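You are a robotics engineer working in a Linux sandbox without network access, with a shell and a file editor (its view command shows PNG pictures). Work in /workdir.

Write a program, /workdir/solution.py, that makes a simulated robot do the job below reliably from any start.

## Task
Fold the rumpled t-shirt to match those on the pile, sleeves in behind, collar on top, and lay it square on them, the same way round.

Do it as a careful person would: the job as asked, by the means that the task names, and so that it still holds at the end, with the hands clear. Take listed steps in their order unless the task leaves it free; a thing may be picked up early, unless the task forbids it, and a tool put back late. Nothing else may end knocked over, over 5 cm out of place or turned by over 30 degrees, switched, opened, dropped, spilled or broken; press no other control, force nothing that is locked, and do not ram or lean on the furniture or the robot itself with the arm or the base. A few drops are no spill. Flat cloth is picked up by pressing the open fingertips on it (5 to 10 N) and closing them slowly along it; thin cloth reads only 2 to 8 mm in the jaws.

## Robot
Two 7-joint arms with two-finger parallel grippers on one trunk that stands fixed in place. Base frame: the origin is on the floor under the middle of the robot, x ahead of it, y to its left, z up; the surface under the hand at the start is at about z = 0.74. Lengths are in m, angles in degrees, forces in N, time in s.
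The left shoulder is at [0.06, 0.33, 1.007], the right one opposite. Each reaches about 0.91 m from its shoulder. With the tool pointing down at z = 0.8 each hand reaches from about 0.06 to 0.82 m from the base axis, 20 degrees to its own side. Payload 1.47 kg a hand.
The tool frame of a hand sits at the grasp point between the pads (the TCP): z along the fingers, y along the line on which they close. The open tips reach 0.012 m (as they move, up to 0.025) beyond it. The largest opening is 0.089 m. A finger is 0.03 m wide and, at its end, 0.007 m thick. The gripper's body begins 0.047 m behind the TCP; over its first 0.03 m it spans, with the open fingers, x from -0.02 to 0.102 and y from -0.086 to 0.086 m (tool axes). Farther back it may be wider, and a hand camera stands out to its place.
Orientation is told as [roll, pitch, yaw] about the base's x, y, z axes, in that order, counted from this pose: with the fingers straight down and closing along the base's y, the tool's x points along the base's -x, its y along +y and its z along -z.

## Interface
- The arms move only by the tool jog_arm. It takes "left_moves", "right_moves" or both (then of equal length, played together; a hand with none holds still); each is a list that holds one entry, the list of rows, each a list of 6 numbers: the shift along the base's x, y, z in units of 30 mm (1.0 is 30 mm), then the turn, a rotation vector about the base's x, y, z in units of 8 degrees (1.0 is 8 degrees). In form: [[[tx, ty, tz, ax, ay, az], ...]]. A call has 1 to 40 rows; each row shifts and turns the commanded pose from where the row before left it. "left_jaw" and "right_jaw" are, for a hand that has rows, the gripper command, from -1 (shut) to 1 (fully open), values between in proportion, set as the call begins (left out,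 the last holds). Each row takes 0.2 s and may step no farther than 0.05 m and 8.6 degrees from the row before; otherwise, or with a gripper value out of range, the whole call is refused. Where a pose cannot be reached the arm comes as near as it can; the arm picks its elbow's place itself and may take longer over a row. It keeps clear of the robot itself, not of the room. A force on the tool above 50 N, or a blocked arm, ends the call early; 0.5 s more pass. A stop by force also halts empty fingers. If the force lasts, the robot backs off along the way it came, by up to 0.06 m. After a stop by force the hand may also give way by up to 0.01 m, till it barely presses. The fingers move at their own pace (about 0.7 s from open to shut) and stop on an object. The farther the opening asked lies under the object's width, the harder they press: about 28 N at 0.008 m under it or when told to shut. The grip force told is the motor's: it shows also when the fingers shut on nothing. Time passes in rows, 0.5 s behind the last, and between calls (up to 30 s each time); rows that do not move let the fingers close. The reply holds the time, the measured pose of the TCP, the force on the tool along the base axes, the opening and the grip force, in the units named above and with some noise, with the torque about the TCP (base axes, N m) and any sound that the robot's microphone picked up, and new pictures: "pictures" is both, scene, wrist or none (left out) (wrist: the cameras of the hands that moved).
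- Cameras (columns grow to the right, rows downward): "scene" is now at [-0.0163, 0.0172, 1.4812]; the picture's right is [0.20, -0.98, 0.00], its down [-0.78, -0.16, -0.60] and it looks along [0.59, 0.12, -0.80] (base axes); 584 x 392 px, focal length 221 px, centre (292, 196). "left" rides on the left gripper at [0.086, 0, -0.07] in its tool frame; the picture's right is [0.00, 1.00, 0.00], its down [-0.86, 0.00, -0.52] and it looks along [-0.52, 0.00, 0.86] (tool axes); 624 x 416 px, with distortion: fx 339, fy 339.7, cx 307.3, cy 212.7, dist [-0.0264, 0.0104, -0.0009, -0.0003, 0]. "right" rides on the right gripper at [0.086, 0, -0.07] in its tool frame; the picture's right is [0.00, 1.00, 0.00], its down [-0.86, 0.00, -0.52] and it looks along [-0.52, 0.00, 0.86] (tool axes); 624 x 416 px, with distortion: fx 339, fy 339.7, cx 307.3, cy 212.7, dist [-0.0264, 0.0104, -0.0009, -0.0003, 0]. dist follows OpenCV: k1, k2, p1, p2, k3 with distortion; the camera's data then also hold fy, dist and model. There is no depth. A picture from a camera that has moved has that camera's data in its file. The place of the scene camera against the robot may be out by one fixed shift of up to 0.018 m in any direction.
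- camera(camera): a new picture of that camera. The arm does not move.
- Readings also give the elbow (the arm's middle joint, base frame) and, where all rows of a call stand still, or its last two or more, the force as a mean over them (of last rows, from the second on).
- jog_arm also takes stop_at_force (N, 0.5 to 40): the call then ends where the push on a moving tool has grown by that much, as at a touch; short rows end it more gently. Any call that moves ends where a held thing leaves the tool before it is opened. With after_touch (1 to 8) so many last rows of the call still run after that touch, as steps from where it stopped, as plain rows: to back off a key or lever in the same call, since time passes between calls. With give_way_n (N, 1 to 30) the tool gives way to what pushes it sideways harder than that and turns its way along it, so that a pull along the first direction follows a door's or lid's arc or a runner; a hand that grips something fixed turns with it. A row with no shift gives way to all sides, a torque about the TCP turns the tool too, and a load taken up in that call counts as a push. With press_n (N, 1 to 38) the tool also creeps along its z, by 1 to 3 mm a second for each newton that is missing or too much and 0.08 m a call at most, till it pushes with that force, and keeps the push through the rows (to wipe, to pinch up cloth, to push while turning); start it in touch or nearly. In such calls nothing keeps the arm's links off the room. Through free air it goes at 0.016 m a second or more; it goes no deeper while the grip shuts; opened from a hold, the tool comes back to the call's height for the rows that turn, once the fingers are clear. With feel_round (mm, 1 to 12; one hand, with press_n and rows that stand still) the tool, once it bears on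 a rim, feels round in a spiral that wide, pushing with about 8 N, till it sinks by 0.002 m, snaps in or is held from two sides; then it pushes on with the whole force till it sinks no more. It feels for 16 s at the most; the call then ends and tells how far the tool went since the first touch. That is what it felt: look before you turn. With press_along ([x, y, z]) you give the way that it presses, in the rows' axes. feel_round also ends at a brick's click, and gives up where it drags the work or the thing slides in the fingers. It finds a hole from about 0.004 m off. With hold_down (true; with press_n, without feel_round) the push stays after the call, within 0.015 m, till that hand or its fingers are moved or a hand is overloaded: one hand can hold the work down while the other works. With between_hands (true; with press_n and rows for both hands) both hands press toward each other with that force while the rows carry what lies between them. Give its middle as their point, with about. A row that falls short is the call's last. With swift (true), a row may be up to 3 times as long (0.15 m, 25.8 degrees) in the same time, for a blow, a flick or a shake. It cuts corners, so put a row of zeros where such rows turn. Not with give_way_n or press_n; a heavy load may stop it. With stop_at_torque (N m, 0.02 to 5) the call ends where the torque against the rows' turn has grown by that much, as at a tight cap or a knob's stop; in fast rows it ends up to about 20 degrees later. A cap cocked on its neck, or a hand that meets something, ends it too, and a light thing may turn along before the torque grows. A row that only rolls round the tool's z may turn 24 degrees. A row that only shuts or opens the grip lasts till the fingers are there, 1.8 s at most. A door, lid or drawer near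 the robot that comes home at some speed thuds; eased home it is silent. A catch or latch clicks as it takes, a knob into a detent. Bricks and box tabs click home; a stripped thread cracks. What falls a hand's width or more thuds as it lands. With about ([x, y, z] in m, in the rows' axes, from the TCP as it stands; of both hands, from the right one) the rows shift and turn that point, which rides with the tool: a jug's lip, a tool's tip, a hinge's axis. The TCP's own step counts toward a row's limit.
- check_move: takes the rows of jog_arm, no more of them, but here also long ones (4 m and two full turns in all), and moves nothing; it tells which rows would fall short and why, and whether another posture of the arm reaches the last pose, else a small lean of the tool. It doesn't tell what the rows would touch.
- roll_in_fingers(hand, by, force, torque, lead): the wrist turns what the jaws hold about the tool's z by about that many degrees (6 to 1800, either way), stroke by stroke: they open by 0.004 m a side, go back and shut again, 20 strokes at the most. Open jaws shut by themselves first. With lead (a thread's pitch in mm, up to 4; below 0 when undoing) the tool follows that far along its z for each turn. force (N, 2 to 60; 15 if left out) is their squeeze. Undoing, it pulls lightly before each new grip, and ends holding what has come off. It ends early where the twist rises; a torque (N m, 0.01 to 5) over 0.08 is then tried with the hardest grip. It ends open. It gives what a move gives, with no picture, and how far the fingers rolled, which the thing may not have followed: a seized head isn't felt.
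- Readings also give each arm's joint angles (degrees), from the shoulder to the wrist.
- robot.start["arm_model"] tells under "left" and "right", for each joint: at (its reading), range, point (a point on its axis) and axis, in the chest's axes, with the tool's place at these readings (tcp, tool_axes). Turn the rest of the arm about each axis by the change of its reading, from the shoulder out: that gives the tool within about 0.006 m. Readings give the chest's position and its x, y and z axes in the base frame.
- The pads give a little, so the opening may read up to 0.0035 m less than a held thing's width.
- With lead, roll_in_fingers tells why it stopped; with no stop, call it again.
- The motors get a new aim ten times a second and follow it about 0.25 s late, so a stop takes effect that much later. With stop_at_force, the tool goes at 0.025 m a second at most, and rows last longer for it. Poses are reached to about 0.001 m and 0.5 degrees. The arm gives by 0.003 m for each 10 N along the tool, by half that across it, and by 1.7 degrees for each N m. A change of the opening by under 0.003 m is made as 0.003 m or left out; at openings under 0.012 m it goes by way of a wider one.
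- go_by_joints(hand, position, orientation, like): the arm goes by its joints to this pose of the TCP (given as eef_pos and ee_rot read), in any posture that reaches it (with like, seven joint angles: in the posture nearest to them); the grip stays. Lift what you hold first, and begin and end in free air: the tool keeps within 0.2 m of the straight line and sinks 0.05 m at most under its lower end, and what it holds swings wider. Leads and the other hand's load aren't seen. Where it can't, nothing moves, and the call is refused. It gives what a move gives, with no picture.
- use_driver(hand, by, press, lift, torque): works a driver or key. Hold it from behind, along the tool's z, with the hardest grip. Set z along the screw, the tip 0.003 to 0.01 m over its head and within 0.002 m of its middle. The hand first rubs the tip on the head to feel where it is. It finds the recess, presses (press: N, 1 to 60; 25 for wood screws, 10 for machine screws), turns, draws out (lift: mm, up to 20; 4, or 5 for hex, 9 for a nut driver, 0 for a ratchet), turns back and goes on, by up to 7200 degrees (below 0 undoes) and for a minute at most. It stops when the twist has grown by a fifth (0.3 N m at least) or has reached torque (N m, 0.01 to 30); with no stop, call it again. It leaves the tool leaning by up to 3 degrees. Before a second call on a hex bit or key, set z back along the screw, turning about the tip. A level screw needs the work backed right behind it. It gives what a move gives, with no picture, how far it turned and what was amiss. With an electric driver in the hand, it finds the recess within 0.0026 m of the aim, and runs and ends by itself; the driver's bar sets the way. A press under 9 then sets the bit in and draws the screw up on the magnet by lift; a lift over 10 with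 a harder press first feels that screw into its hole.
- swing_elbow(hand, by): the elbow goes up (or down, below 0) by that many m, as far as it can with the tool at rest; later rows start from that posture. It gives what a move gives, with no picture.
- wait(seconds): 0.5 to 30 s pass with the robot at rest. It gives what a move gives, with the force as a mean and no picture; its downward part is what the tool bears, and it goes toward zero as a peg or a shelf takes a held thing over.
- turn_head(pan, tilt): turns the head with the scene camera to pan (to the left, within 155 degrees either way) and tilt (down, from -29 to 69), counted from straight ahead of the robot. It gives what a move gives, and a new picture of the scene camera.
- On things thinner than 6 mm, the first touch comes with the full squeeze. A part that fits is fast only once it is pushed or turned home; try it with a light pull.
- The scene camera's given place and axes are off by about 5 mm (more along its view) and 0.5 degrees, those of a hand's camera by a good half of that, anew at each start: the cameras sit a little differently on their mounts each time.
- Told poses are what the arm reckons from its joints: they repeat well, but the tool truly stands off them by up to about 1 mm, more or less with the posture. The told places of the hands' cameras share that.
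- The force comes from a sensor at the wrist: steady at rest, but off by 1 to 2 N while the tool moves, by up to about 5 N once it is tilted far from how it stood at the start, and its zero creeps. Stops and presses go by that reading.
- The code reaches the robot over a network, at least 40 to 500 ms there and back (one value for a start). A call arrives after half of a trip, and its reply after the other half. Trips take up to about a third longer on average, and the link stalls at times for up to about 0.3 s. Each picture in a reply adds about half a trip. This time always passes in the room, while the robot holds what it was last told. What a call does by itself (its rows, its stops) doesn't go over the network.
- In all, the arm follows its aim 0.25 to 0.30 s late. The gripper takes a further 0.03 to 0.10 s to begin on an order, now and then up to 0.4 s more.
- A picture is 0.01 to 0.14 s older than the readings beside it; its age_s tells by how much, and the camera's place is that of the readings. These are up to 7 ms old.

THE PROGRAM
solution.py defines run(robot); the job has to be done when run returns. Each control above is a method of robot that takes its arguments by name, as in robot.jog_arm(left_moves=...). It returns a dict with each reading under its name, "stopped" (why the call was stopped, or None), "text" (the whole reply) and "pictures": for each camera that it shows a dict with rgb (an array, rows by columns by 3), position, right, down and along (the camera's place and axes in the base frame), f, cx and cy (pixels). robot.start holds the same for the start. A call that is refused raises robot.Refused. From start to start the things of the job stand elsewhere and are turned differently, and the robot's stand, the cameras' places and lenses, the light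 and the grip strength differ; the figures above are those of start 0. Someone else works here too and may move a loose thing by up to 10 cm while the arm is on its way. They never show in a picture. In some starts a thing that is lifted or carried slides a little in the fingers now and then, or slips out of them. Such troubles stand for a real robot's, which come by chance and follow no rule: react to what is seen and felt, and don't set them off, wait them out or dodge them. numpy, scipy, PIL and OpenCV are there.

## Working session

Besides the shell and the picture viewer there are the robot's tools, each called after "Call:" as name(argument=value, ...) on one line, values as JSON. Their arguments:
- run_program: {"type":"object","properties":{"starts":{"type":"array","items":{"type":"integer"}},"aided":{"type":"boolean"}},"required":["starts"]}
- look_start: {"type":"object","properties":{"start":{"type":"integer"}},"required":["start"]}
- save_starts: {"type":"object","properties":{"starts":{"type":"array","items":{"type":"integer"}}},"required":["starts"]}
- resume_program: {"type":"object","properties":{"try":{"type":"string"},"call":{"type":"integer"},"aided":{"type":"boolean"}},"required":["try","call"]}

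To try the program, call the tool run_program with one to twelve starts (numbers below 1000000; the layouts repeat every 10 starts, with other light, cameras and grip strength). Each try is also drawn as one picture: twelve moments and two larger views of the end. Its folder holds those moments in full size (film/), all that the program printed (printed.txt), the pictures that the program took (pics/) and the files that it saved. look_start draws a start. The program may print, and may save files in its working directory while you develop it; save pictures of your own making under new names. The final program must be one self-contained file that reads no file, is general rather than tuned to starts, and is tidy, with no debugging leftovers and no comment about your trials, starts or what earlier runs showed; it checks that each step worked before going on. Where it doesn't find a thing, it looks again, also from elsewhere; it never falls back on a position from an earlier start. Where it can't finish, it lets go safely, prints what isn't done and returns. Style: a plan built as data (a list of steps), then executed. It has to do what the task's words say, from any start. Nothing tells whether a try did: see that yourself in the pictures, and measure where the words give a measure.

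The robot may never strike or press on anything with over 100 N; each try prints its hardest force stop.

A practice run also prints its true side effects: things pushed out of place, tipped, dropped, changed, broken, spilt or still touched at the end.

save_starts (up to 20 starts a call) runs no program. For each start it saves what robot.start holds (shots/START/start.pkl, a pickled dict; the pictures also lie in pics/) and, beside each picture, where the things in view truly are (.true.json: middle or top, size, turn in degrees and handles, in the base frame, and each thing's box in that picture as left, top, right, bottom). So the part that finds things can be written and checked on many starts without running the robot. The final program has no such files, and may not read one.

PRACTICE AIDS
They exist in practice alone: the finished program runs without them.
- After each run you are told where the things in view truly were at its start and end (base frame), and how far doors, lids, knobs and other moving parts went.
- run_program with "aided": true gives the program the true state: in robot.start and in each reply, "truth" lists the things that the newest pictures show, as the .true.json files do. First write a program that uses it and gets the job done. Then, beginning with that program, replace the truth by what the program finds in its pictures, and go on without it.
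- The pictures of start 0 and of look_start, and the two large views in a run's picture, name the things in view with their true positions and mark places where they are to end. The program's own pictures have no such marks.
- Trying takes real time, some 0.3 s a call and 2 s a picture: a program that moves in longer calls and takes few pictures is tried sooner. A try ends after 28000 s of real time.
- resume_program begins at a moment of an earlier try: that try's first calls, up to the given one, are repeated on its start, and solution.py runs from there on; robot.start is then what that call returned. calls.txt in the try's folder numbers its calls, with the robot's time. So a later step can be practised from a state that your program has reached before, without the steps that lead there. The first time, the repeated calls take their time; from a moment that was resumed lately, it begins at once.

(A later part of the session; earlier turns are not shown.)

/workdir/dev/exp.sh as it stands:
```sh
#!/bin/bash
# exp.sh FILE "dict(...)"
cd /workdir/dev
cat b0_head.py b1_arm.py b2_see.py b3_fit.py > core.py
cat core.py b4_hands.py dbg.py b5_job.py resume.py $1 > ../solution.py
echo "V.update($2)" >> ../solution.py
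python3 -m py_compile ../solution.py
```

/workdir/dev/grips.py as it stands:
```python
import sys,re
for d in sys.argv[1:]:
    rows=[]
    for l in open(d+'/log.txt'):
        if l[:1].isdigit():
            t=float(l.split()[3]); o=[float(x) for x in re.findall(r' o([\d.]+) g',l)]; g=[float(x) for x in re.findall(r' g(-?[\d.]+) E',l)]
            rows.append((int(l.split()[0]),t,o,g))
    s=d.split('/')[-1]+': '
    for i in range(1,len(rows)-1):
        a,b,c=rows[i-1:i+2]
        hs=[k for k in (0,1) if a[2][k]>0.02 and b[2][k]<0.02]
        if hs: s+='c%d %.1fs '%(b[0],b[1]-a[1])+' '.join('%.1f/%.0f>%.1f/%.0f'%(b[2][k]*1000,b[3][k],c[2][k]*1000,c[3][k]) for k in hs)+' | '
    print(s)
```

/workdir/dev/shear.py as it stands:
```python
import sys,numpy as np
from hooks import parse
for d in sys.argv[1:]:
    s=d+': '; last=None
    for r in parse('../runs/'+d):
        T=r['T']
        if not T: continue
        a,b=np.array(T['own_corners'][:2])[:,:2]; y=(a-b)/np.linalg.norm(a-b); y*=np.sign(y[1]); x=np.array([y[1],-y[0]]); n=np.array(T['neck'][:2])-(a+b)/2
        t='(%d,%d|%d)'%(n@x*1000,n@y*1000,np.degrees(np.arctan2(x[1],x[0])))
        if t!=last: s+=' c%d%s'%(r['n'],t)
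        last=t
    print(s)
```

```bash
cd /workdir/dev; cat b4_hands.py dbg.py x_tow.py resume.py
```

```text
# ---------------------------------------------------------------- moving

def part(routes, first, last=None):
    return {h: r[first:last] for h, r in routes.items()}


class Hands:
    """Both arms: planned routes, pinches and releases."""

    def __init__(self, robot):
        self.robot = robot
        self.now = robot.start
        self.arm = {h: Arm(h, robot.start) for h in HANDS}
        self.wall = 0.54
        self.yaw = {h: 180 for h in HANDS}

    def call(self, name, **arguments):
        try:
            reply = getattr(self.robot, name)(**arguments)
        except self.robot.Refused as refusal:
            raise Trouble(f"{name} was refused: {refusal}") from None
        self.now = {**self.now, **reply}
        return reply

    def pose(self, hand):
        turn = Rotation.from_euler("xyz", self.now[hand + "_ee_rot"], degrees=True)
        fingers = turn.apply([0, 0, -1.0])
        lean = unit(fingers[:2]) * math.degrees(math.acos(np.clip(-fingers[2], -1, 1)))
        yaw = (rotation(pose((0, 0), 0, 0, lean)).inv() * turn).as_rotvec(degrees=True)[2]
        place = self.now[hand + "_eef_pos"]
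        return pose(place, place[2], self.yaw[hand] + wrapped(yaw - self.yaw[hand]), lean)

    def joints(self, hand):
        return np.radians(self.now[hand + "_joint angles"])

    def holds(self, hand, least=0.0002):
        return least < self.now[hand + "_opening"] < 0.02

    def prepare(self, choices):
        """Picks the first of the routes that runs clear, and brings the hands to its head; returns it turned to suit."""
        least, best = 5, None
        for routes in choices:
            risk, postures = plan(self.arm, routes, self.wall, {h: self.joints(h) for h in HANDS})
            log("risk", round(risk, 2), {h: (int(t), np.degrees(q).round().tolist()) for h, (t, q) in postures.items()})
            if risk < least:
                least, best = risk, (routes, postures)
            if risk < 1.5:
                break
        if best is None:
            raise Trouble("the arms have no clear way for that")
        routes, postures = best
        routes = {h: [p + TURN * postures[h][0] for p in r] for h, r in routes.items()}
        for h, (_, q) in postures.items():
            self.go_by_joints(h, routes[h][0], q)
        return routes

    def go_by_joints(self, hand, p, like):
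        for _ in range(2):
            if np.abs(self.joints(hand) - like).max() > 0.25 or np.linalg.norm(self.pose(hand)[:3] - p[:3]) > 0.01:
                self.call("go_by_joints", hand=hand, position=p[:3].tolist(), like=np.degrees(like).tolist(),
                          orientation=rotation(p).as_euler("xyz", degrees=True).tolist())
        self.yaw[hand] = p[3]

    def move(self, routes, jaws=None, speed=0.24, rest=0, pictures="none", **options):
        """Plays each hand's list of poses together, going on where a call falls short; speed is in m/s."""
        for _ in range(4):
            steps = subdivide({h: [self.pose(h), *r] for h, r in routes.items()}, speed * 0.2, 8.3 * np.clip(speed / 0.25, 1, 3))
            played = part(steps, 0, 41 - rest)
            rows = {h: np.c_[np.diff(s[:, :3], axis=0) / 0.03, (rotation(s[1:]) * rotation(s[:-1]).inv()).as_rotvec(degrees=True) / 8]
                    for h, s in played.items()}
            reply = self.call("jog_arm", **{h + "_moves": [r.tolist() + [[0.0] * 6] * rest] for h, r in rows.items()},
                              **{h + "_jaw": jaw(w) for h, w in (jaws or {}).items()}, swift=speed > 0.25, pictures=pictures, **options)
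            gaps = np.max([np.linalg.norm(s[:, :3] - self.pose(h)[:3], axis=1) for h, s in played.items()], 0)
            done = len(gaps) - 1 if gaps[-1] < 0.012 else gaps.argmin()
            self.yaw.update({h: s[done, 3] for h, s in played.items()})
            routes, speed = part(steps, done + 1), min(speed, 0.24)
            if reply["stopped"] or not all(len(r) for r in routes.values()):
                break
        return reply

    def reach(self, routes, jaws=None, **options):
        """A move that has to arrive."""
        reply = self.move(routes, jaws, **options)
        if reply["stopped"] or any(np.linalg.norm(self.pose(h)[:3] - r[-1][:3]) > 0.025 for h, r in routes.items()):
            raise Trouble(f"a move ended early ({reply['stopped'] or 'out of reach'})")
        return reply

    def carry(self, routes, **options):
        """A move through which the hands have to keep their hold."""
        reply = self.reach(routes, **options)
        if not all(self.holds(h) for h in routes):
            raise Trouble("the cloth is not in the fingers")
        return reply

    def stay(self, hands, rows, jaws=None, **options):
        return self.call("jog_arm", **{h + "_moves": [[[0.0] * 6] * rows] for h in hands},
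                         **{h + "_jaw": jaw(w) for h, w in (jaws or {}).items()}, **options)

    def press(self, hands, force=6, jaws=None, **options):
        return self.stay(hands, 3, jaws, press_n=force, press_along=DOWNWARD, **options)

    def pinch(self, hands):
        """Presses the open fingertips on the cloth and closes them along it; returns the hands that caught too little."""
        self.press(hands)
        self.press(hands, jaws={h: 0 for h in hands})
        return [h for h in hands if not self.holds(h, 0.0014)]


# ---- development only
import time, pickle, os
_LOG = open("log.txt", "w")
def log(*a):
    print(*a, file=_LOG, flush=True)
_call = Hands.call
_N = [0]
def _logged(self, name, **k):
    t = time.time(); o = _call(self, name, **k); _N[0] += 1; l = self.now
    log(_N[0], name, "t", l["time"], "real %.1f" % (time.time() - t), "stop", o.get("stopped"),
        *[f"|{h[0]} {l[h+'_eef_pos']} {l[h+'_ee_rot']} F{l[h+'_wrist_force']} o{l[h+'_opening']} g{l[h+'_gripper_force']} E{l[h+'_elbow']} J{l[h+'_joint angles']}" for h in HANDS])
    extra = [x for x in o["text"].split("\n") if ":" not in x[:28] and not x.startswith(("stopped", "left joints allow", "right joints allow"))]
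    if extra: log("   text", extra)
    for t in o.get("truth", []) or []:
        if "own_corners" in t: log("   truth", {a: t[a] for a in t if a not in ("name", "box")})
        elif 'folded' in t['name'] and o.get('pictures'): log('   piletruth', {a: t[a] for a in t if a not in ('name', 'box')})
    for c, p in (o.get("pictures") or {}).items():
        cv2.imwrite(f"c{_N[0]:03d}_{c}.png", p["rgb"][:, :, ::-1])
        pickle.dump({a: b for a, b in p.items() if a != "rgb"}, open(f"c{_N[0]:03d}_{c}.pkl", "wb"))
    return o
Hands.call = _logged
def true_shirt(hands):
    t = [t for t in hands.now.get("truth", []) or [] if "own_corners" in t]
    return t[0] if t else None
SIG = {34534837: 0, 41533838: 1, 36714396: 2, 42553994: 3, 40404372: 4, 38333853: 5, 49104623: 6, 37214599: 7, 42044628: 8, 50534125: 9, 41784452: 10, 41714580: 11, 39224499: 12, 36434781: 13, 37943668: 14, 38324075: 15, 45663870: 16, 36774629: 17, 49963896: 18, 37034082: 19}
def start_no(robot):
    return SIG.get(round(robot.start["left_eef_pos"][0]*1e4)*10000+round(robot.start["right_eef_pos"][0]*1e4), 0)

def tow(self):
    box, pile, arm, ray = self.box, self.pile, self.arm["left"], V["ray"]
    out = toward(box.angle + ray)
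    corner = box.edge[np.argmax((box.edge - box.middle) @ out - 3 * np.abs((box.edge - box.middle) @ turned(out, 90)))]
    start = corner - out * V["tow"][1]
    grip, lever = arm.pinch_pose(start, heading(out), V["tow"][0]) + UP * 0.006, np.linalg.norm(start - box.middle)
    back = 0.009 / lever
    ways = np.array([out, toward(pile.angle + ray)])
    ends = box.middle - ways[0] * back, pile.place(box.own(start) + V["offset"]) - ways[1] * (back + lever)
    route = [grip]
    if V["path"]:
        rear, last = ends[0], start
        for xy, z in [(start, 0.05)] + [(pile.place([x, y]), z) for x, y, z in V["path"]] + [(pile.place(box.own(start) + V["offset"]), V["end"])]:
            for f in np.linspace(0, 1, 30):
                at = last + (xy - last) * f
                rear = at - unit(at - rear) * (back + lever)
            last = xy
            lean = np.interp(self.hands.wall - xy[1], [0.09, 0.25], [22, 0])
            route.append(arm.leaning(xy, TABLE + z, grip[3] + wrapped(heading(xy - rear) - heading(out))) + [0, 0, 0, 0, 0, lean])
    else:
        curve = CubicHermiteSpline([0, 1], ends, ways * np.linalg.norm(ends[1] - ends[0]) * np.array(V["tangent"])[:, None])
        t = np.linspace(0, 1, V["n"] + 1)
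        for rear, way in zip(curve(t), curve(t, 1)):
            xy = rear + unit(way) * (back + lever)
            gap = np.max(np.abs(pile.own(xy)) - pile.size / 2)
            z = min(np.interp(gap, [0.05, 0.13], [V["high"], 0.05]), 0.08 + 2.5 * np.linalg.norm(rear - ends[1]))
            lean = np.interp(self.hands.wall - xy[1], [0.09, 0.25], [22, 0])
            route.append(arm.leaning(xy, TABLE + z, grip[3] + wrapped(heading(way) - heading(out))) + [0, 0, 0, 0, 0, lean])
    log("tow", np.round(route, 3)[:, :4].tolist())
    if V["watch"]:
        p = pose((0.42, 0.22), 1.15, 240, toward(55) * 55)
        self.hands.prepare([{"right": [p, p + UP * 0.01]}])
    routes = self.take([{"left": route}], V["tow"][0])
    if V["watch"]:
        self.hands.carry(part(routes, 0, V["watch"]), speed=V["speed"])
        for i in range(V["watch"], len(route) - 1):
            self.hands.carry(part(routes, i, i + 1), speed=V["speed"])
            self.hands.call("camera", camera="right")
    else:
        self.hands.carry(routes, speed=V["speed"])
    self.let_go({"left": (0, 0)})

def experiment(robot):
    J = resumed(robot, V["L"])
    J.look()
    J.box = boxlog(Box(J.mask, 0))
    tow(J)
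    J.see_pile()
V.update(L=1, ray=139, n=6, tangent=(1, 1), high=0.115, speed=0.6, watch=0, path=None, end=0.08, offset=np.array([0.0, -0.005]))


# ---- resume harness
ARM0 = {'arm_model': {'left': {'at': [51.68, -31.92, -17.38, 121.56, -9.06, 89.19, -143.02], 'range': [[-175.0, 175.0], [-116.0, 118.0], [-175.0, 175.0], [-3.0, 181.0], [-175.0, 175.0], [-95.0, 178.0], [-175.0, 175.0]], 'point': [[0.06, 0.33, 0.0], [0.06, 0.33, 0.0], [-0.0361, 0.4515, 0.2487], [0.0026, 0.4279, 0.2752], [0.2846, 0.2313, 0.3468], [0.2846, 0.2313, 0.3468], [0.3453, 0.1856, 0.2498]], 'axis': [[0.0, 0.0, -1.0], [0.7845, 0.6201, 0.0], [0.3279, -0.4148, -0.8488], [0.5914, 0.7907, -0.158], [-0.7993, 0.6007, 0.0142], [0.6008, 0.7994, -0.0005], [0.0003, 0.0004, 1.0]], 'slides': [False, False, False, False, False, False, False], 'tcp': [0.3453, 0.1855, 0.1], 'tool_axes': [[-1.0, -0.0009, 0.0003], [-0.0009, 1.0, -0.0004], [-0.0003, -0.0004, -1.0]]}, 'right': {'at': [24.33, 0.55, 4.17, 104.36, -0.06, 75.12, -151.56], 'range': [[-175.0, 175.0], [-116.0, 118.0], [-175.0, 175.0], [-3.0, 181.0], [-175.0, 175.0], [-95.0, 178.0], [-175.0, 175.0]], 'point': [[0.06, -0.33, 0.0], [0.06, -0.33, 0.0], [0.0626, -0.3288, 0.293], [0.1087, -0.3038, 0.2925], [0.4171, -0.1363, 0.2793], [0.4171, -0.1363, 0.2793], [0.4838, -0.1001, 0.1823]], 'axis': [[0.0, 0.0, 1.0], [-0.412, 0.9112, 0.0], [0.0087, 0.0039, 1.0], [-0.4772, 0.8788, 0.0007], [0.8491, 0.4613, -0.2572], [-0.4775, 0.8786, -0.0004], [-0.0002, -0.0005, -1.0]], 'slides': [False, False, False, False, False, False, False], 'tcp': [0.4838, -0.1002, 0.0325], 'tool_axes': [[-1.0, -0.0013, 0.0002], [-0.0013, 1.0, -0.0005], [-0.0002, -0.0005, -1.0]]}}, 'chest position': [-0.0001, -0.0001, 1.0071]}
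LAY = {0:(0.35,0.69,(0.555,0.507),-0.33),4:(0.35,0.69,(0.555,0.507),-0.33),1:(0.40,0.79,(0.604,0.607),-0.23),2:(0.25,0.69,(0.454,0.507),-0.33),3:(0.25,0.59,(0.454,0.407),-0.43),5:(0.30,0.54,(0.504,0.357),-0.48),6:(0.35,0.79,(0.555,0.607),-0.23),7:(0.30,0.79,(0.504,0.607),-0.23),8:(0.30,0.79,(0.504,0.607),-0.23),9:(0.20,0.54,(0.404,0.357),-0.48)}
def resumed(robot, L):
    class P:
        start = {**ARM0, **robot.start}
        def __getattr__(s, k): return getattr(robot, k)
    J = Job(P()); f, w, p, r = LAY[L]
    rect = np.array([[-.114, -.104], [.114, -.104], [.114, .104], [-.114, .104]])
    class B: front = f; wall = w; left = p[1] - 0.11; right = r; pile_at = np.array(p); middle = (left + r) / 2; pile_mask = drawn(rect * 1.25 + p + [0.01, 0.03])
    J.bench = b = B; J.hands.wall, J.near, J.middle = w, max(f + 0.02, 0.33), b.middle
    J.width = 0.216; J.centre = float(np.clip(0, b.right + 0.3, b.left - 0.3))
    J.pile = Box(drawn(rect + p + [0, 0.003]), 0)
    return J
def run(robot):
    try:
        log("variant", V)
        experiment(robot)
    except Exception:
        import traceback
        log("ERR", traceback.format_exc())
```

```bash
cd /workdir/dev; cat b2_see.py b3_fit.py; cat towall.py towm.py watch.py stages.py last.py rep.sh story.py
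```

```text
# ---------------------------------------------------------------- seeing

def to_cell(xy):
    xy = np.asarray(xy, float)
    return np.stack([(MAP_Y - xy[..., 1]) / RES, (MAP_X - xy[..., 0]) / RES], -1)


def to_place(cell):
    cell = np.asarray(cell, float)
    return np.stack([MAP_X - cell[..., 1] * RES, MAP_Y - cell[..., 0] * RES], -1)


GRID = to_place(np.dstack(np.meshgrid(np.arange(MAP_SHAPE[1]), np.arange(MAP_SHAPE[0]))))


def project(camera, points):
    d = points - camera["position"]
    depth = np.maximum(d @ camera["along"], 1e-3)
    x, y = np.clip(d @ camera["right"] / depth, -3, 3), np.clip(d @ camera["down"] / depth, -3, 3)
    k1, k2, p1, p2, k3 = camera.get("dist", np.zeros(5))
    r = x * x + y * y
    grow = 1 + r * (k1 + r * (k2 + r * k3))
    x, y = x * grow + 2 * p1 * x * y + p2 * (r + 2 * x * x), y * grow + p1 * (r + 2 * y * y) + 2 * p2 * x * y
    return (camera["f"] * x + camera["cx"]).astype(np.float32), (camera.get("fy", camera["f"]) * y + camera["cy"]).astype(np.float32)


def disc(radius):
    n = 2 * int(round(radius / RES)) + 1
    return cv2.getStructuringElement(cv2.MORPH_ELLIPSE, (n, n))


def grown(mask, by):
    return (cv2.dilate if by > 0 else cv2.erode)(mask.astype(np.uint8), disc(abs(by))) > 0


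def blobs(mask, least):
    """The connected parts of a mask that have at least that area, largest first."""
    labels, count = ndimage.label(mask)
    sizes = np.bincount(labels.ravel())[1:] * RES ** 2
    return [labels == i + 1 for i in np.argsort(-sizes) if sizes[i] >= least]


def area(mask):
    return mask.sum() * RES ** 2


def outline(mask):
    contours = cv2.findContours(mask.astype(np.uint8), cv2.RETR_EXTERNAL, cv2.CHAIN_APPROX_NONE)[0]
    return to_place(max(contours, key=len)[:, 0])


class View:
    """One picture, mapped on the level plane at height z and sorted into wood, cloth and print."""

    def __init__(self, camera, z=TABLE + 0.005):
        self.camera = camera
        picture = cv2.GaussianBlur(camera["rgb"], (0, 0), 0.7).astype(np.float32) + 1
        r, g, b = np.moveaxis(picture, 2, 0)
        hue = (g - b) / np.maximum(r - b, 1)
        warm = (r > 1.1 * g) & (g > 1.25 * b) & (g > 35)
        wooden = warm & (hue > np.percentile(hue[warm], 85) - 0.1) if warm.sum() > 500 else np.ones_like(warm)
        picture *= np.array([165, 125, 75], np.float32) / np.median(picture[wooden], 0)
        u, v = project(camera, np.dstack([GRID, np.full(MAP_SHAPE, z)]))
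        self.rgb = cv2.remap(picture, u, v, cv2.INTER_LINEAR)
        r, g, b = np.moveaxis(self.rgb, 2, 0)
        self.seen = r > 0
        self.hue = (g - b) / np.maximum(r - b, 1)
        vivid = (r - b > 0.3 * r) & (r > 45)
        self.wood = vivid & (self.hue >= 0.45) & (self.hue < 0.72)
        orange = vivid & (self.hue < 0.45) & (self.hue > 0.2)
        orange = grown(grown(orange, -0.004), 0.006) & orange
        blue = self.seen & (g - b < 0.22 * (r - b) + 2) & (r < 1.75 * g) & (r > 0.95 * g) & (g > 30) & (r > 1.1 * g)
        self.cloth = ndimage.binary_fill_holes(orange | (blue & grown(grown(orange, 0.016), -0.016))) & ~grown(grown(self.wood, -0.004), 0.004)
        inner, blueness = grown(self.cloth, -0.008), b / np.maximum(r, 1)
        self.print = inner & (blueness > np.median(blueness[inner]) + 0.1) & (self.hue < np.median(self.hue[inner]) - 0.03) if inner.any() else inner

    def creases(self, region):
        """The area of the shadows that ridges cast within a region of cloth."""
        inside = (region & grown(self.cloth, -0.014)).astype(np.float32)
        light = np.log(np.maximum(self.rgb[..., 0], 1)) * inside
        wide, narrow = (cv2.GaussianBlur(light, (0, 0), s) / np.maximum(cv2.GaussianBlur(inside, (0, 0), s), 1e-3) for s in (8, 1.5))
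        return area((wide - narrow) * inside > 0.06)


class Bench:
    """The table's front edge, the wall, the pile and the free room beside it."""

    def __init__(self, views):
        wood = np.any([grown(grown(v.wood | v.cloth, -0.008), 0.008) for v in views], 0)
        top = blobs(wood, 0.2)
        cloths = blobs(views[0].cloth, 0.012)
        if not top or not cloths:
            raise Trouble("the table with the shirts is not in view")
        top = top[0]
        self.pile_mask = max(cloths, key=lambda m: area(m) / cv2.contourArea(cv2.convexHull(outline(m).astype(np.float32))) + 20 * area(m & views[0].print))
        pile = GRID[self.pile_mask]
        self.pile_at = pile.mean(0)
        self.left = pile[:, 1].min()
        columns = top[:, (GRID[0, :, 1] < self.left) & (GRID[0, :, 1] > self.left - 0.6)]
        self.front = np.median([GRID[c, 0, 0].min() for c in columns.T if c.any()])
        rows = top[np.abs(GRID[:, 0, 0] - self.pile_at[0]) < 0.1]
        self.wall = np.median([GRID[0, r, 1].max() for r in rows if r.any()])
        strip = (GRID[..., 0] > self.front + 0.04) & (GRID[..., 0] < self.front + 0.45) & (GRID[..., 1] < self.left - 0.05)
        clutter = strip & np.all([~grown(v.wood | grown(v.cloth, 0.01), 0.002) for v in views], 0)
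        self.right = max([GRID[m][:, 1].max() for m in blobs(clutter, 2e-4)], default=self.left - 0.75)
        self.middle = (self.left + self.right) / 2


# The flat shirt's half outline (across, up from the hem) and the names of its corners
HALF = {"hem": (0.172, 0), "armpit": (0.172, 0.287), "cuff": (0.213, 0.275), "tip": (0.268, 0.372), "shoulder": (0.16, 0.432), "neck": (0.057, 0.484)}
SHAPE = np.array([(v, u) for u, v in HALF.values()] + [(0.473, 0)] + [(v, -u) for u, v in reversed(HALF.values())])


def spaced(polygon, step):
    closed = np.r_[polygon, polygon[:1]]
    along = np.r_[0, np.cumsum(np.linalg.norm(np.diff(closed, axis=0), axis=1))]
    at = np.arange(0, along[-1], step)
    return np.c_[np.interp(at, along, closed[:, 0]), np.interp(at, along, closed[:, 1])]


def turned(points, degrees):
    c, s = toward(degrees)
    return np.asarray(points) @ np.array([[c, s], [-s, c]])


def drawn(polygon):
    return cv2.fillPoly(np.zeros(MAP_SHAPE, np.uint8), [np.round(to_cell(polygon) * 8).astype(np.int32)], 1, shift=3) > 0


class Fit:
    """The flat shirt's outline, laid and gently bent onto a mask. Its own x runs from hem to neck."""

    KNOTS = np.array([(v, u) for v in np.linspace(0, 0.48, 5) for u in np.linspace(-0.26, 0.26, 5)])

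    def __init__(self, mask, angle, left=1, right=-1):
        self.shape = np.clip(SHAPE, [0, right], [1, left])
        model, edge = spaced(self.shape, 0.012), spaced(outline(mask), 0.012)
        self.angle, self.origin = angle, edge.mean(0) - turned(model.mean(0), angle)
        self.bend = np.zeros((len(self.KNOTS), 2))
        for stiffness in (1e3,) * 8 + (30, 30, 10, 10, 3, 3, 1, 1, 1, 1):
            gaps = np.linalg.norm(self.place(model)[:, None] - edge, axis=2)
            own, seen = np.r_[model, model[gaps.argmin(0)]], np.r_[edge[gaps.argmin(1)], edge]
            a, b = own - own.mean(0), seen - seen.mean(0)
            self.angle = heading([(a * b).sum(), (a[:, 0] * b[:, 1] - a[:, 1] * b[:, 0]).sum()])
            self.origin = seen.mean(0) - turned(own.mean(0), self.angle)
            basis = self.basis(own)
            self.bend = np.linalg.solve(basis.T @ basis + stiffness * np.eye(len(self.KNOTS)), basis.T @ (seen - self.rigid(own)))
        gaps = np.linalg.norm(self.place(model)[:, None] - edge, axis=2)
        self.miss = math.sqrt(np.mean(np.r_[gaps.min(0), gaps.min(1)] ** 2))
        self.warp = math.sqrt(np.mean((self.place(model) - self.rigid(model)) ** 2) * 2)
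        flat = drawn(self.rigid(self.shape))
        self.overlap = (flat & mask).sum() / (flat | mask).sum()
        self.edge = outline(mask)

    @classmethod
    def best(cls, mask):
        return min((cls(mask, angle) for angle in range(0, 360, 30)), key=lambda f: f.miss + 0.3 * f.warp)

    def basis(self, own):
        return np.exp(-np.sum((np.asarray(own)[..., None, :] - self.KNOTS) ** 2, -1) / (2 * 0.11 ** 2))

    def rigid(self, own):
        return self.origin + turned(own, self.angle)

    def own(self, xy):
        return turned(xy - self.origin, -self.angle)

    def place(self, own):
        return self.rigid(own) + self.basis(own) @ self.bend

    def corner(self, name, side):
        """Where the outline juts out at that corner of the shirt; side is +1 for the left as seen from the hem."""
        u, v = HALF[name]
        at = self.place([v, side * u])
        out = unit(at - self.place([v + (0.05 if name == "hem" else -0.02), side * (u - 0.05)]))
        near = self.edge[np.linalg.norm(self.edge - at, axis=1) < 0.05]
        return near[np.argmax(near @ out)] if len(near) else at

    def tip(self, side):
        """The outermost point of a sleeve, in the shirt's own axes."""
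        own = self.own(self.edge)
        return own[np.argmax(side * own[:, 1] + 0.3 * own[:, 0] - (own[:, 0] < 0.28))]


class Box:
    """The rectangle that a folded shirt fills. Its own x runs about along the given heading."""

    def __init__(self, mask, angle):
        self.edge = outline(mask)
        angles = angle + np.arange(-30, 30.1, 0.5)
        spans = np.array([np.percentile(turned(self.edge, -a), [8, 92], axis=0) for a in angles])
        best = np.argmin(np.prod(spans[:, 1] - spans[:, 0], axis=1))
        self.angle, self.size = angles[best], spans[best, 1] - spans[best, 0]
        self.middle = turned(spans[best].mean(0), self.angle)
        self.fill = area(mask) / self.size.prod()
        self.jut = np.max(np.abs(self.own(self.edge)) - self.size / 2)

    def own(self, xy):
        return turned(xy - self.middle, -self.angle)

    def place(self, own):
        return self.middle + turned(own, self.angle)


import sys,ast,glob,re,numpy as np
for d in sorted(glob.glob('../runs/*')):
    if int(d[8:11])<int(sys.argv[1]): continue
    P=[];R=None;v='';ts=[];T=None
    for l in open(d+'/log.txt',errors='replace'):
        if l.startswith('variant'): v=l
        if l.startswith('tow '): R=np.array(ast.literal_eval(l[4:])); ts=[]
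        if l[:1].isdigit() and R is not None:
            m=re.search(r' t (\S+) .*?\|l (\[.*?\])',l); ts.append((float(m[1]),np.array(ast.literal_eval(m[2]))))
        if l.startswith('   truth'): T=ast.literal_eval(l[9:])
        if l.startswith('   piletruth'):
            p=ast.literal_eval(l[13:])
            if p['centre'][2]>0.765: P.append(p)
            else: B=np.array(p['centre'][:2])-[0.009,0.005]
    if R is None or not P or np.linalg.norm(np.array(T['centre'][:2])-B)>0.15: continue
    i=np.argmax(R[:,1]>B[1]-0.107); f=(B[1]-0.107-R[i-1,1])/(R[i,1]-R[i-1,1]); c=R[i-1]+(R[i]-R[i-1])*f
    dur=sum(b[0]-a[0] for a,b in zip(ts,ts[1:]) if b[1][2]<0.95 and a[1][2]<0.95 and np.linalg.norm(a[1]-b[1])>0.07)
    print(d[8:],'moved',((np.array(P[-1]['centre'][:2])-B)*1000).round(),P[-1]['yaw']+89,'| climb x%+d z%d head %d max z%d dur %.1f'%((c[0]-B[0])*1000,(c[2]-.74)*1000,np.degrees(np.arctan2(*(R[i,1::-1]-R[i-1,1::-1]))),(R[:,2].max()-.74)*1000,dur),re.findall(r"'(?:ray|speed|skip|closing|tilt|push)': [\d.]+",v),'top',round((T['top_z']-.781)*1000))
import sys,ast,numpy as np
for d in sys.argv[1:]:
    P=[];T=None;box='';g=''
    for l in open('../runs/'+d+'/log.txt'):
        if l.startswith('   truth'): T=ast.literal_eval(l[9:])
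        elif l.startswith('   piletruth'):
            p=ast.literal_eval(l[13:])
            if p['centre'][2]>0.765: P.append(p)
            else: B=np.array(p['centre'][:2])-[0.009,0.005]
        elif l.startswith('pile ') or 'Trouble:' in l: box=l[:75].strip()
    f=lambda a:' '.join('(%d,%d)'%tuple(np.round((np.array(p[:2])-B)*1000)) for p in a)
    print(d,'pile',' '.join(f([p['centre']])+'%+d'%(p['yaw']+89) for p in P),'| mid',f([T['centre']]),'corners',f(T['corners']),'hem',f(T['own_corners'][:2]),'neck',f([T['neck']]),'top %d'%((T['top_z']-0.781)*1000))
import sys,glob,re,ast,numpy as np,cv2
from mont import mont
d='../runs/'+sys.argv[1]; n=0; lab={}
for l in open(d+'/log.txt'):
    if l[:1].isdigit(): n=int(l.split()[0]); h=re.search(r'\|l (\[.*?\])',l)[1]
    if l.startswith('   piletruth'):
        p=ast.literal_eval(l[13:])
        if p['centre'][2]>0.765: lab[n]='%s %s %s'%(h,p['centre'][:2],p['yaw']); print(n,lab[n])
ims=[]
for f in sorted(glob.glob(d+'/c*_right.png'))[1:]:
    im=cv2.imread(f)[20:300,110:560]; im=np.clip(im*(130/im.mean()),0,255).astype(np.uint8).copy(); cv2.putText(im,f[-13:-10],(3,14),0,0.5,(0,255,255),1); ims.append(im)
mont(ims,'/tmp/m.png',4)
import sys,glob,re,os
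from core import *
from ld import ld
from mont import mont
from looks import truths
def pics(d):
    out=[]
    for f in sorted(glob.glob(d+'/c*_left.png')):
        n=int(re.search(r'c(\d+)_left',f).group(1)); out.append((n,f))
    return out
def tile(d,n,f,T,scale,half=0.31):
    c=ld(f); pile=c['position'][2]<1.28 and c['position'][1]>0.25
    v=View(c,0.785 if pile else 0.745); im=np.clip(v.rgb[:,:,::-1]*1.1,0,255).astype(np.uint8).copy()
    ms=blobs(v.cloth,0.01)
    if not ms: return np.zeros((8,8,3),np.uint8)
    m=(max if pile else min)(ms,key=lambda m:GRID[m][:,1].mean()); P=GRID[m]; ctr=(P.min(0)+P.max(0))/2
    t=T.get(n)
    if t:
        for k,p in enumerate(t['own_corners']+[t['neck']]):
            q=to_cell(p[:2]).astype(int); cv2.circle(im,tuple(map(int,q)),3,[(0,255,0),(0,255,0),(255,255,0),(255,255,0),(255,255,255)][k],-1 if k%2==0 else 1)
    h=half if np.ptp(P,axis=0).max()>0.33 else half*0.6
    q=to_cell(ctr).astype(int); a=int(h/RES)
    im=cv2.copyMakeBorder(im,200,200,200,200,0)[q[1]-a+200:q[1]+a+200,q[0]-a+200:q[0]+a+200]
    im=cv2.resize(im,(scale,scale),interpolation=cv2.INTER_AREA if 2*a>scale else cv2.INTER_CUBIC)
    cv2.putText(im,d.split('start')[-1]+' c%d'%n,(3,14),0,0.5,(255,255,255),1)
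    return im
if __name__=="__main__":
    cols=int(sys.argv[1]); scale=int(sys.argv[2]); sl=eval('slice(%s)'%sys.argv[3]); ims=[]
    for d in sys.argv[4:]:
        T=truths(d); row=[tile(d,n,f,T,scale) for n,f in pics(d)[sl]]
        per=len(range(100)[sl])
        if per>cols: per=-(-len(row)//cols)*cols
        ims+=row+[np.zeros((8,8,3),np.uint8)]*(per-len(row))
    mont(ims,'/tmp/m.png',cols)
import sys
from stages import *
n=int(sys.argv[1]); px=int(sys.argv[2]); cols=int(sys.argv[3]); ims=[]
for d in sys.argv[4:]:
    T=truths(d); row=[tile(d,k,f,T,px) for k,f in pics(d)[-n:]]
    ims+=row+[np.zeros((8,8,3),np.uint8)]*(n-len(row))
mont(ims,'/tmp/m.png',cols)
#!/bin/bash
cd /workdir/dev; date; python3 towm.py "$@"; python3 shear.py "$@"; python3 grips.py $(for r in "$@"; do echo ../runs/$r; done); python3 zoom.py 400 4 0.19 0.755 $(for r in "$@"; do echo $r:-1; done)
"""compact story of a run"""
import sys,re,ast,numpy as np
from metrics import tips
AB={'spread the':'OPEN','draw out':'DRAW','lay it face':'LAY','stroke':'SWEEP','turn out':'TURN','fold the left':'L','fold the right':'R','fold the collar':'COL','lay it on':'TOW'}
for d in sys.argv[1:]:
    s=d.split('start')[-1]+':'; n=0; last=None; seen=set()
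    for l in open(d+'/log.txt',errors='replace'):
        l=l.rstrip()
        if l[:1].isdigit():
            n=int(l.split()[0])
            m=re.search(r'stop stopped in row \d+ \((\w)\w+ hand\): (.{30})',l)
            if m and 'changed' not in l: s+=' !%s:%s'%m.groups()
        elif l.startswith('   truth'): last=ast.literal_eval(l[9:])
        elif l.startswith('STEP'): s+=' |'+next((v for k,v in AB.items() if l[5:].startswith(k)),l[5:])+'@%d'%n; seen=set()
        elif l.startswith(('TROUBLE','MISSED','AFRESH','END','ERR')) or 'Error' in l: s+=' '+l[:48].replace('the ','')
        else:
            k=l.split(' ')[0]
            if k in seen: continue
            seen.add(k)
            if k=='flat':
                v=[float(x) for x in re.findall(r'-?\d+\.?\d*',l)]; s+=' b%d c%d t%d/%d'%(v[0]*1000,v[1],-v[5]*1000,v[3]*1000)
            elif k=='fit': m=re.search(r'\] (\S+) miss.*overlap (\S+)',l); s+=' a%d o%s'%(float(m[1])%360,m[2][2:4])
            elif k=='hem': s+=' h%d'%(float(l[4:])*1000)
            elif k=='side': s+=' j%d d%d'%tuple(float(x)*1000 for x in re.findall(r'-?\d+\.\d*',l))
    print(s)
```

View /workdir/start0/pics/000_scene.png

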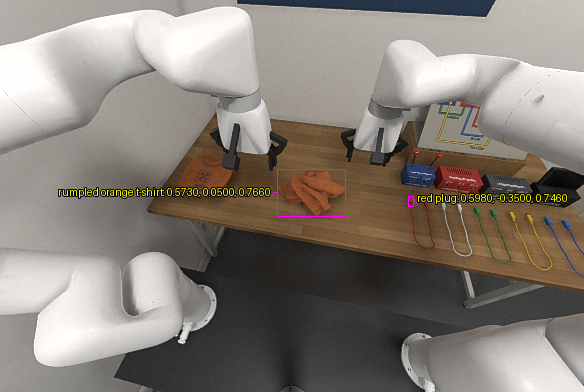

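```bash
cd /workdir/dev; python3 towall.py 12; grep -h "^tow\|^box" ../runs/025_start1/log.txt; ./exp.sh x_tow.py "path=[(0.035,-0.25,0.055),(0.04,-0.14,0.11),(0.045,0.0,0.12),(0.035,0.08,0.115),(-0.02,0.11,0.10)],speed=0.3,offset=np.array([-0.005,0.0])"
```

```text
015_start5 moved [-5.  8.] 4.0 | climb x+96 z109 head 80 max z109 dur 5.7 ["'ray': 139", "'speed': 0.12"] top 35
016_start5 moved [-1.  2.] 1.0 | climb x+95 z109 head 88 max z109 dur 2.9 ["'ray': 139", "'speed': 0.6"] top 34
017_start5 moved [-5. 12.] 6.0 | climb x+96 z170 head 83 max z170 dur 4.9 ["'ray': 139", "'speed': 0.3"] top 42
018_start5 moved [-12.  17.] 6.0 | climb x+103 z106 head 92 max z109 dur 2.5 ["'ray': 125", "'speed': 0.6", "'closing': 95", "'tilt': 6"] top 38
019_start5 moved [-12.  18.] 10.0 | climb x+97 z109 head 89 max z109 dur 2.7 ["'ray': 132", "'speed': 0.6", "'closing': 105", "'tilt': 6"] top 39
020_start5 moved [0. 2.] 1.0 | climb x+95 z94 head 87 max z94 dur 3.1 ["'ray': 139", "'speed': 0.6", "'closing': 139", "'tilt': 6"] top 38
022_start5 moved [-1.  6.] 3.0 | climb x+95 z99 head 88 max z99 dur 2.9 ["'ray': 139", "'speed': 0.6", "'closing': 139", "'tilt': 5", "'push': 0.025"] top 33
023_start5 moved [-41.  49.] 9.0 | climb x+67 z84 head 91 max z84 dur 2.8 ["'ray': 139", "'speed': 0.6", "'closing': 139", "'tilt': 5", "'push': 0"] top 30
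024_start0 moved [-17.  29.] 16.0 | climb x+122 z111 head 83 max z114 dur 3.0 [] top 35
024_start1 moved [-18.  30.] 13.0 | climb x+125 z114 head 102 max z114 dur 2.8 [] top 38
024_start11 moved [-11.  20.] 11.0 | climb x+120 z114 head 102 max z114 dur 2.6 [] top 48
024_start3 moved [-7. 15.] 5.0 | climb x+108 z112 head 89 max z114 dur 2.7 [] top 45
024_start5 moved [-6. 11.] 5.0 | climb x+106 z114 head 95 max z114 dur 2.8 [] top 45
024_start9 moved [-12.  21.] 5.0 | climb x+114 z114 head 106 max z114 dur 2.4 [] top 37
025_start1 moved [-10.  16.] 9.0 | climb x+126 z114 head 97 max z114 dur 3.8 ["'ray': 139", "'speed': 0.24"] top 42
box [0.77  0.069] [0.23  0.205] -1.5 fill 0.99 jut 0.008
tow [[0.681, 0.152, 0.769, 47.5], [0.68, 0.152, 0.79, 47.5], [0.687, 0.218, 0.79, 33.314], [0.702, 0.277, 0.79, 21.573], [0.716, 0.331, 0.79, 13.011], [0.727, 0.382, 0.795, 7.407], [0.732, 0.434, 0.837, 4.298], [0.732, 0.486, 0.855, 3.353], [0.725, 0.537, 0.855, 4.463], [0.708, 0.586, 0.855, 7.763], [0.68, 0.63, 0.855, 13.614], [0.637, 0.665, 0.855, 22.489], [0.579, 0.685, 0.855, 34.572], [0.512, 0.686, 0.82, 49.0]]
```

Call:
resume_program(try="024_start1", call=117, aided=true)

```text
start 1: the program ran to its end; ended at 332 s after 13 calls; force stops 0; side effects: none; picture: runs/026_start1/film.png
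truly, at the start (base frame, m): rumpled orange t-shirt middle [0.662, 0.251, 0.766], its own corners (two of the hem, then the upper outer ends) [[0.611, 0.22, 0.746], [0.63, 0.27, 0.742], [0.677, 0.22, 0.741], [0.637, 0.395, 0.747]], the middle of its top edge [0.695, 0.295, 0.742], 20% lying open
truly, at the end (base frame, m): rumpled orange t-shirt middle [0.59, 0.627, 0.794], its own corners (two of the hem, then the upper outer ends) [[0.705, 0.666, 0.788], [0.716, 0.566, 0.788], [0.558, 0.654, 0.787], [0.616, 0.6, 0.804]], the middle of its top edge [0.701, 0.6, 0.79], 26% lying open; folded orange t-shirt middle [0.601, 0.622, 0.771], turned -83.0 degrees; folded orange t-shirt middle [0.613, 0.614, 0.75], turned -91.0 degrees
```

```bash
cd /workdir/dev; grep -h "^tow\|^box\|^risk\|Trouble" ../runs/026_start1/log.txt | cut -c1-400; ./rep.sh 026_start1; cat zoom.py
```

```text
box [0.771 0.067] [0.23  0.206] 0.0 fill 0.99 jut 0.006
tow [[0.677, 0.149, 0.769, 49.0], [0.677, 0.149, 0.79, 48.946], [0.639, 0.36, 0.795, 23.947], [0.644, 0.47, 0.85, 12.832], [0.649, 0.61, 0.86, 5.349], [0.639, 0.69, 0.855, 5.943], [0.584, 0.72, 0.84, 19.505], [0.505, 0.692, 0.82, 43.162]]
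risk 2.81 {'left': (180, [3.0, 26.0, 0.0, 76.0, -0.0, 79.0, 53.0])}
risk 0.0 {'left': (0, [-27.0, -19.0, -2.0, 122.0, 11.0, 48.0, -35.0])}
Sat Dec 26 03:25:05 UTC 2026
026_start1 pile (-3,13)+6 | mid (-14,18) corners (-118,113) (-115,-58) (104,-99) (108,117) hem (101,57) (112,-43) neck (97,-9) top 43
026_start1:  c1(-6,-24|7) c8(-8,-20|8) c9(-11,-14|6)
026_start1: c8 2.0s 7.1/14>6.9/12 | 
"""zoom.py px cols half z  dir:index[,index] ... (index into left pictures; 'r' suffix for right cam)"""
import sys
from stages import *
px,cols,half,z=int(sys.argv[1]),int(sys.argv[2]),float(sys.argv[3]),float(sys.argv[4]); ims=[]
for a in sys.argv[5:]:
    d,idx=a.split(':'); d='../runs/'+d; T=truths(d)
    for i in idx.split(','):
        n,f=pics(d)[int(i.rstrip('r'))]
        if i.endswith('r'): f=f.replace('_left','_right')
        cam=ld(f); t=T.get(n); pile=cam['position'][2]<1.28 and cam['position'][1]>0.25
        if t: c=np.mean(t['corners'],0)[:2]
        else:
            v=View(cam); P=GRID[(max if pile else min)(blobs(v.cloth,0.01),key=lambda m:GRID[m][:,1].mean())]; c=(P.min(0)+P.max(0))/2
        g=np.linspace(-half,half,px); X,Y=np.meshgrid(c[0]-g,c[1]-g,indexing='ij')
        u,v=project(cam,np.dstack([X,Y,np.full(X.shape,z+0.04*pile)])); im=cv2.remap(cv2.GaussianBlur(cam['rgb'],(0,0),0.5),u,v,cv2.INTER_CUBIC)[:,:,::-1].astype(np.float32)
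        m=np.median(im[px//3:2*px//3,px//3:2*px//3],(0,1)); im=np.clip((im/m)**1.8*[70,115,200],0,255).astype(np.uint8).copy()
        cv2.putText(im,a.split(':')[0]+' c%d'%n,(3,14),0,0.5,(255,255,255),1); ims.append(im)
mont(ims,'/tmp/m.png',cols)
```

View /tmp/m.png

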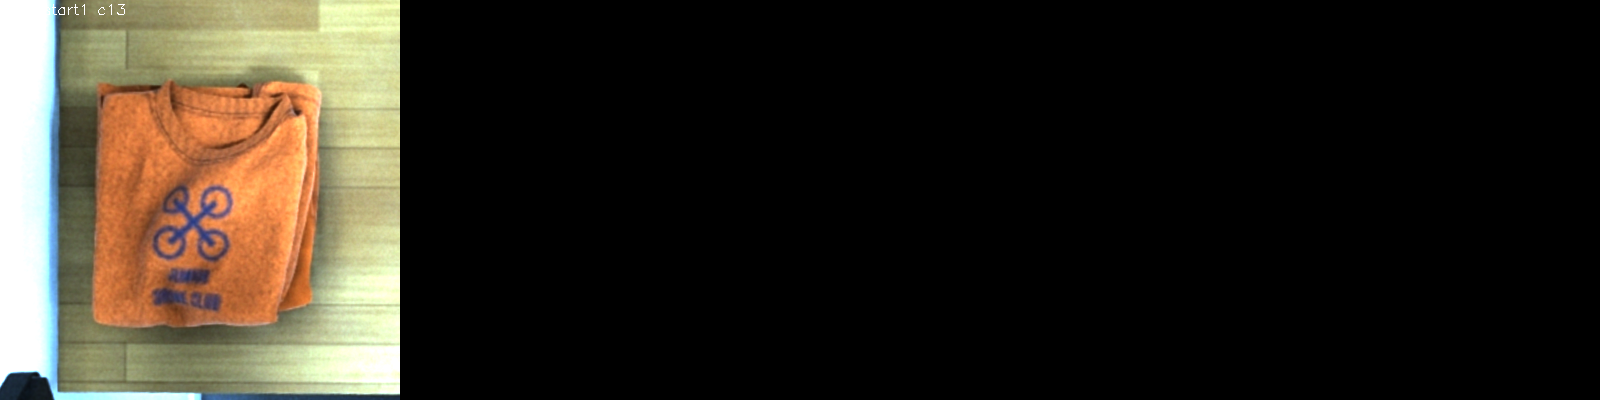

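```bash
cd /workdir/dev; ./exp.sh x_tow.py "path=[(0.06,-0.38,0.05),(0.085,-0.26,0.06),(0.092,-0.13,0.105),(0.075,0.0,0.11),(0.0,0.075,0.10)],speed=0.74,offset=np.array([-0.005,0.0])"
```

```text
(no output)
```

Call:
resume_program(try="024_start1", call=117, aided=true)

```text
start 1: the program ran to its end; ended at 330 s after 13 calls; force stops 0; side effects: none; picture: runs/027_start1/film.png
truly, at the start (base frame, m): rumpled orange t-shirt middle [0.662, 0.251, 0.766], its own corners (two of the hem, then the upper outer ends) [[0.611, 0.22, 0.746], [0.63, 0.27, 0.742], [0.677, 0.22, 0.741], [0.637, 0.395, 0.747]], the middle of its top edge [0.695, 0.295, 0.742], 20% lying open
truly, at the end (base frame, m): rumpled orange t-shirt middle [0.596, 0.629, 0.794], its own corners (two of the hem, then the upper outer ends) [[0.706, 0.676, 0.788], [0.729, 0.578, 0.785], [0.559, 0.654, 0.786], [0.624, 0.602, 0.804]], the middle of its top edge [0.708, 0.615, 0.789], 27% lying open; folded orange t-shirt middle [0.597, 0.631, 0.771], turned -81.0 degrees; folded orange t-shirt middle [0.612, 0.615, 0.75], turned -91.0 degrees
```

```bash
cd /workdir/dev; ./exp.sh x_tow.py "path=[(0.05,-0.38,0.05),(0.065,-0.26,0.07),(0.07,-0.13,0.135),(0.055,0.0,0.14),(-0.01,0.08,0.12)],speed=0.74,offset=np.array([-0.005,0.0])"
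```

```text
(no output)
```

Call:
resume_program(try="024_start1", call=117, aided=true)

```text
start 1: the program ran to its end; ended at 328 s after 13 calls; force stops 0; side effects: none; picture: runs/028_start1/film.png
truly, at the start (base frame, m): rumpled orange t-shirt middle [0.662, 0.251, 0.766], its own corners (two of the hem, then the upper outer ends) [[0.611, 0.22, 0.746], [0.63, 0.27, 0.742], [0.677, 0.22, 0.741], [0.637, 0.395, 0.747]], the middle of its top edge [0.695, 0.295, 0.742], 20% lying open
truly, at the end (base frame, m): rumpled orange t-shirt middle [0.588, 0.618, 0.794], its own corners (two of the hem, then the upper outer ends) [[0.702, 0.657, 0.788], [0.717, 0.557, 0.788], [0.556, 0.646, 0.787], [0.615, 0.591, 0.803]], the middle of its top edge [0.701, 0.595, 0.789], 26% lying open; folded orange t-shirt middle [0.602, 0.619, 0.771], turned -86.0 degrees; folded orange t-shirt middle [0.613, 0.613, 0.75], turned -91.0 degrees
```

```bash
cd /workdir/dev; ./exp.sh x_tow.py "path=[(0.06,-0.38,0.05),(0.095,-0.26,0.07),(0.095,-0.13,0.135),(0.05,-0.02,0.15),(-0.03,0.05,0.13)],speed=0.74,offset=np.array([-0.005,0.0])"
```

```text
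(no output)
```

Call:
resume_program(try="024_start1", call=117, aided=true)

```text
start 1: the program ran to its end; ended at 329 s after 13 calls; force stops 0; side effects: none; picture: runs/029_start1/film.png
truly, at the start (base frame, m): rumpled orange t-shirt middle [0.662, 0.251, 0.766], its own corners (two of the hem, then the upper outer ends) [[0.611, 0.22, 0.746], [0.63, 0.27, 0.742], [0.677, 0.22, 0.741], [0.637, 0.395, 0.747]], the middle of its top edge [0.695, 0.295, 0.742], 20% lying open
truly, at the end (base frame, m): rumpled orange t-shirt middle [0.578, 0.607, 0.785], its own corners (two of the hem, then the upper outer ends) [[0.691, 0.633, 0.768], [0.702, 0.541, 0.768], [0.551, 0.636, 0.787], [0.6, 0.573, 0.792]], the middle of its top edge [0.684, 0.575, 0.771], 25% lying open; folded orange t-shirt middle [0.534, 0.699, 0.771], turned -95.0 degrees; folded orange t-shirt middle [0.612, 0.613, 0.75], turned -91.0 degrees
```

```bash
cd /workdir/dev; ./rep.sh 027_start1 028_start1 029_start1; python3 towall.py 26
```

```text
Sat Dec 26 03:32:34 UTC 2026
027_start1 pile (-6,21)+8 | mid (-7,19) corners (-120,108) (-102,-69) (127,-80) (107,126) hem (103,66) (126,-32) neck (105,5) top 40
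028_start1 pile (-2,11)+3 | mid (-16,10) corners (-120,107) (-115,-70) (106,-102) (106,109) hem (98,49) (113,-51) neck (97,-13) top 41
029_start1 pile (-69,91)-6 | mid (-25,-1) corners (-133,-74) (86,-118) (100,86) (-115,107) hem (88,25) (99,-67) neck (81,-33) top 32
027_start1:  c1(-6,-24|7) c8(-8,-19|8) c9(-12,-9|12) c10(-11,-9|13)
028_start1:  c1(-6,-24|7) c8(-7,-18|8) c9(-10,-10|7) c10(-10,-10|8)
029_start1:  c1(-6,-24|7) c8(-8,-21|8) c9(-13,-8|6) c10(-13,-10|6)
027_start1: c8 2.0s 7.6/13>6.9/12 | 
028_start1: c8 2.0s 7.6/13>6.9/11 | 
029_start1: c8 2.1s 7.1/14>6.9/12 | 
026_start1 moved [-3. 13.] 6.0 | climb x+41 z112 head 87 max z120 dur 4.5 ["'ray': 139", "'speed': 0.3"] top 44
027_start1 moved [-6. 21.] 8.0 | climb x+89 z105 head 97 max z109 dur 2.7 ["'ray': 139", "'speed': 0.74"] top 41
028_start1 moved [-2. 11.] 3.0 | climb x+67 z135 head 96 max z140 dur 2.2 ["'ray': 139", "'speed': 0.74"] top 42
029_start1 moved [-69.  91.] -6.0 | climb x+87 z137 head 112 max z150 dur 2.2 ["'ray': 139", "'speed': 0.74"] top 33
```

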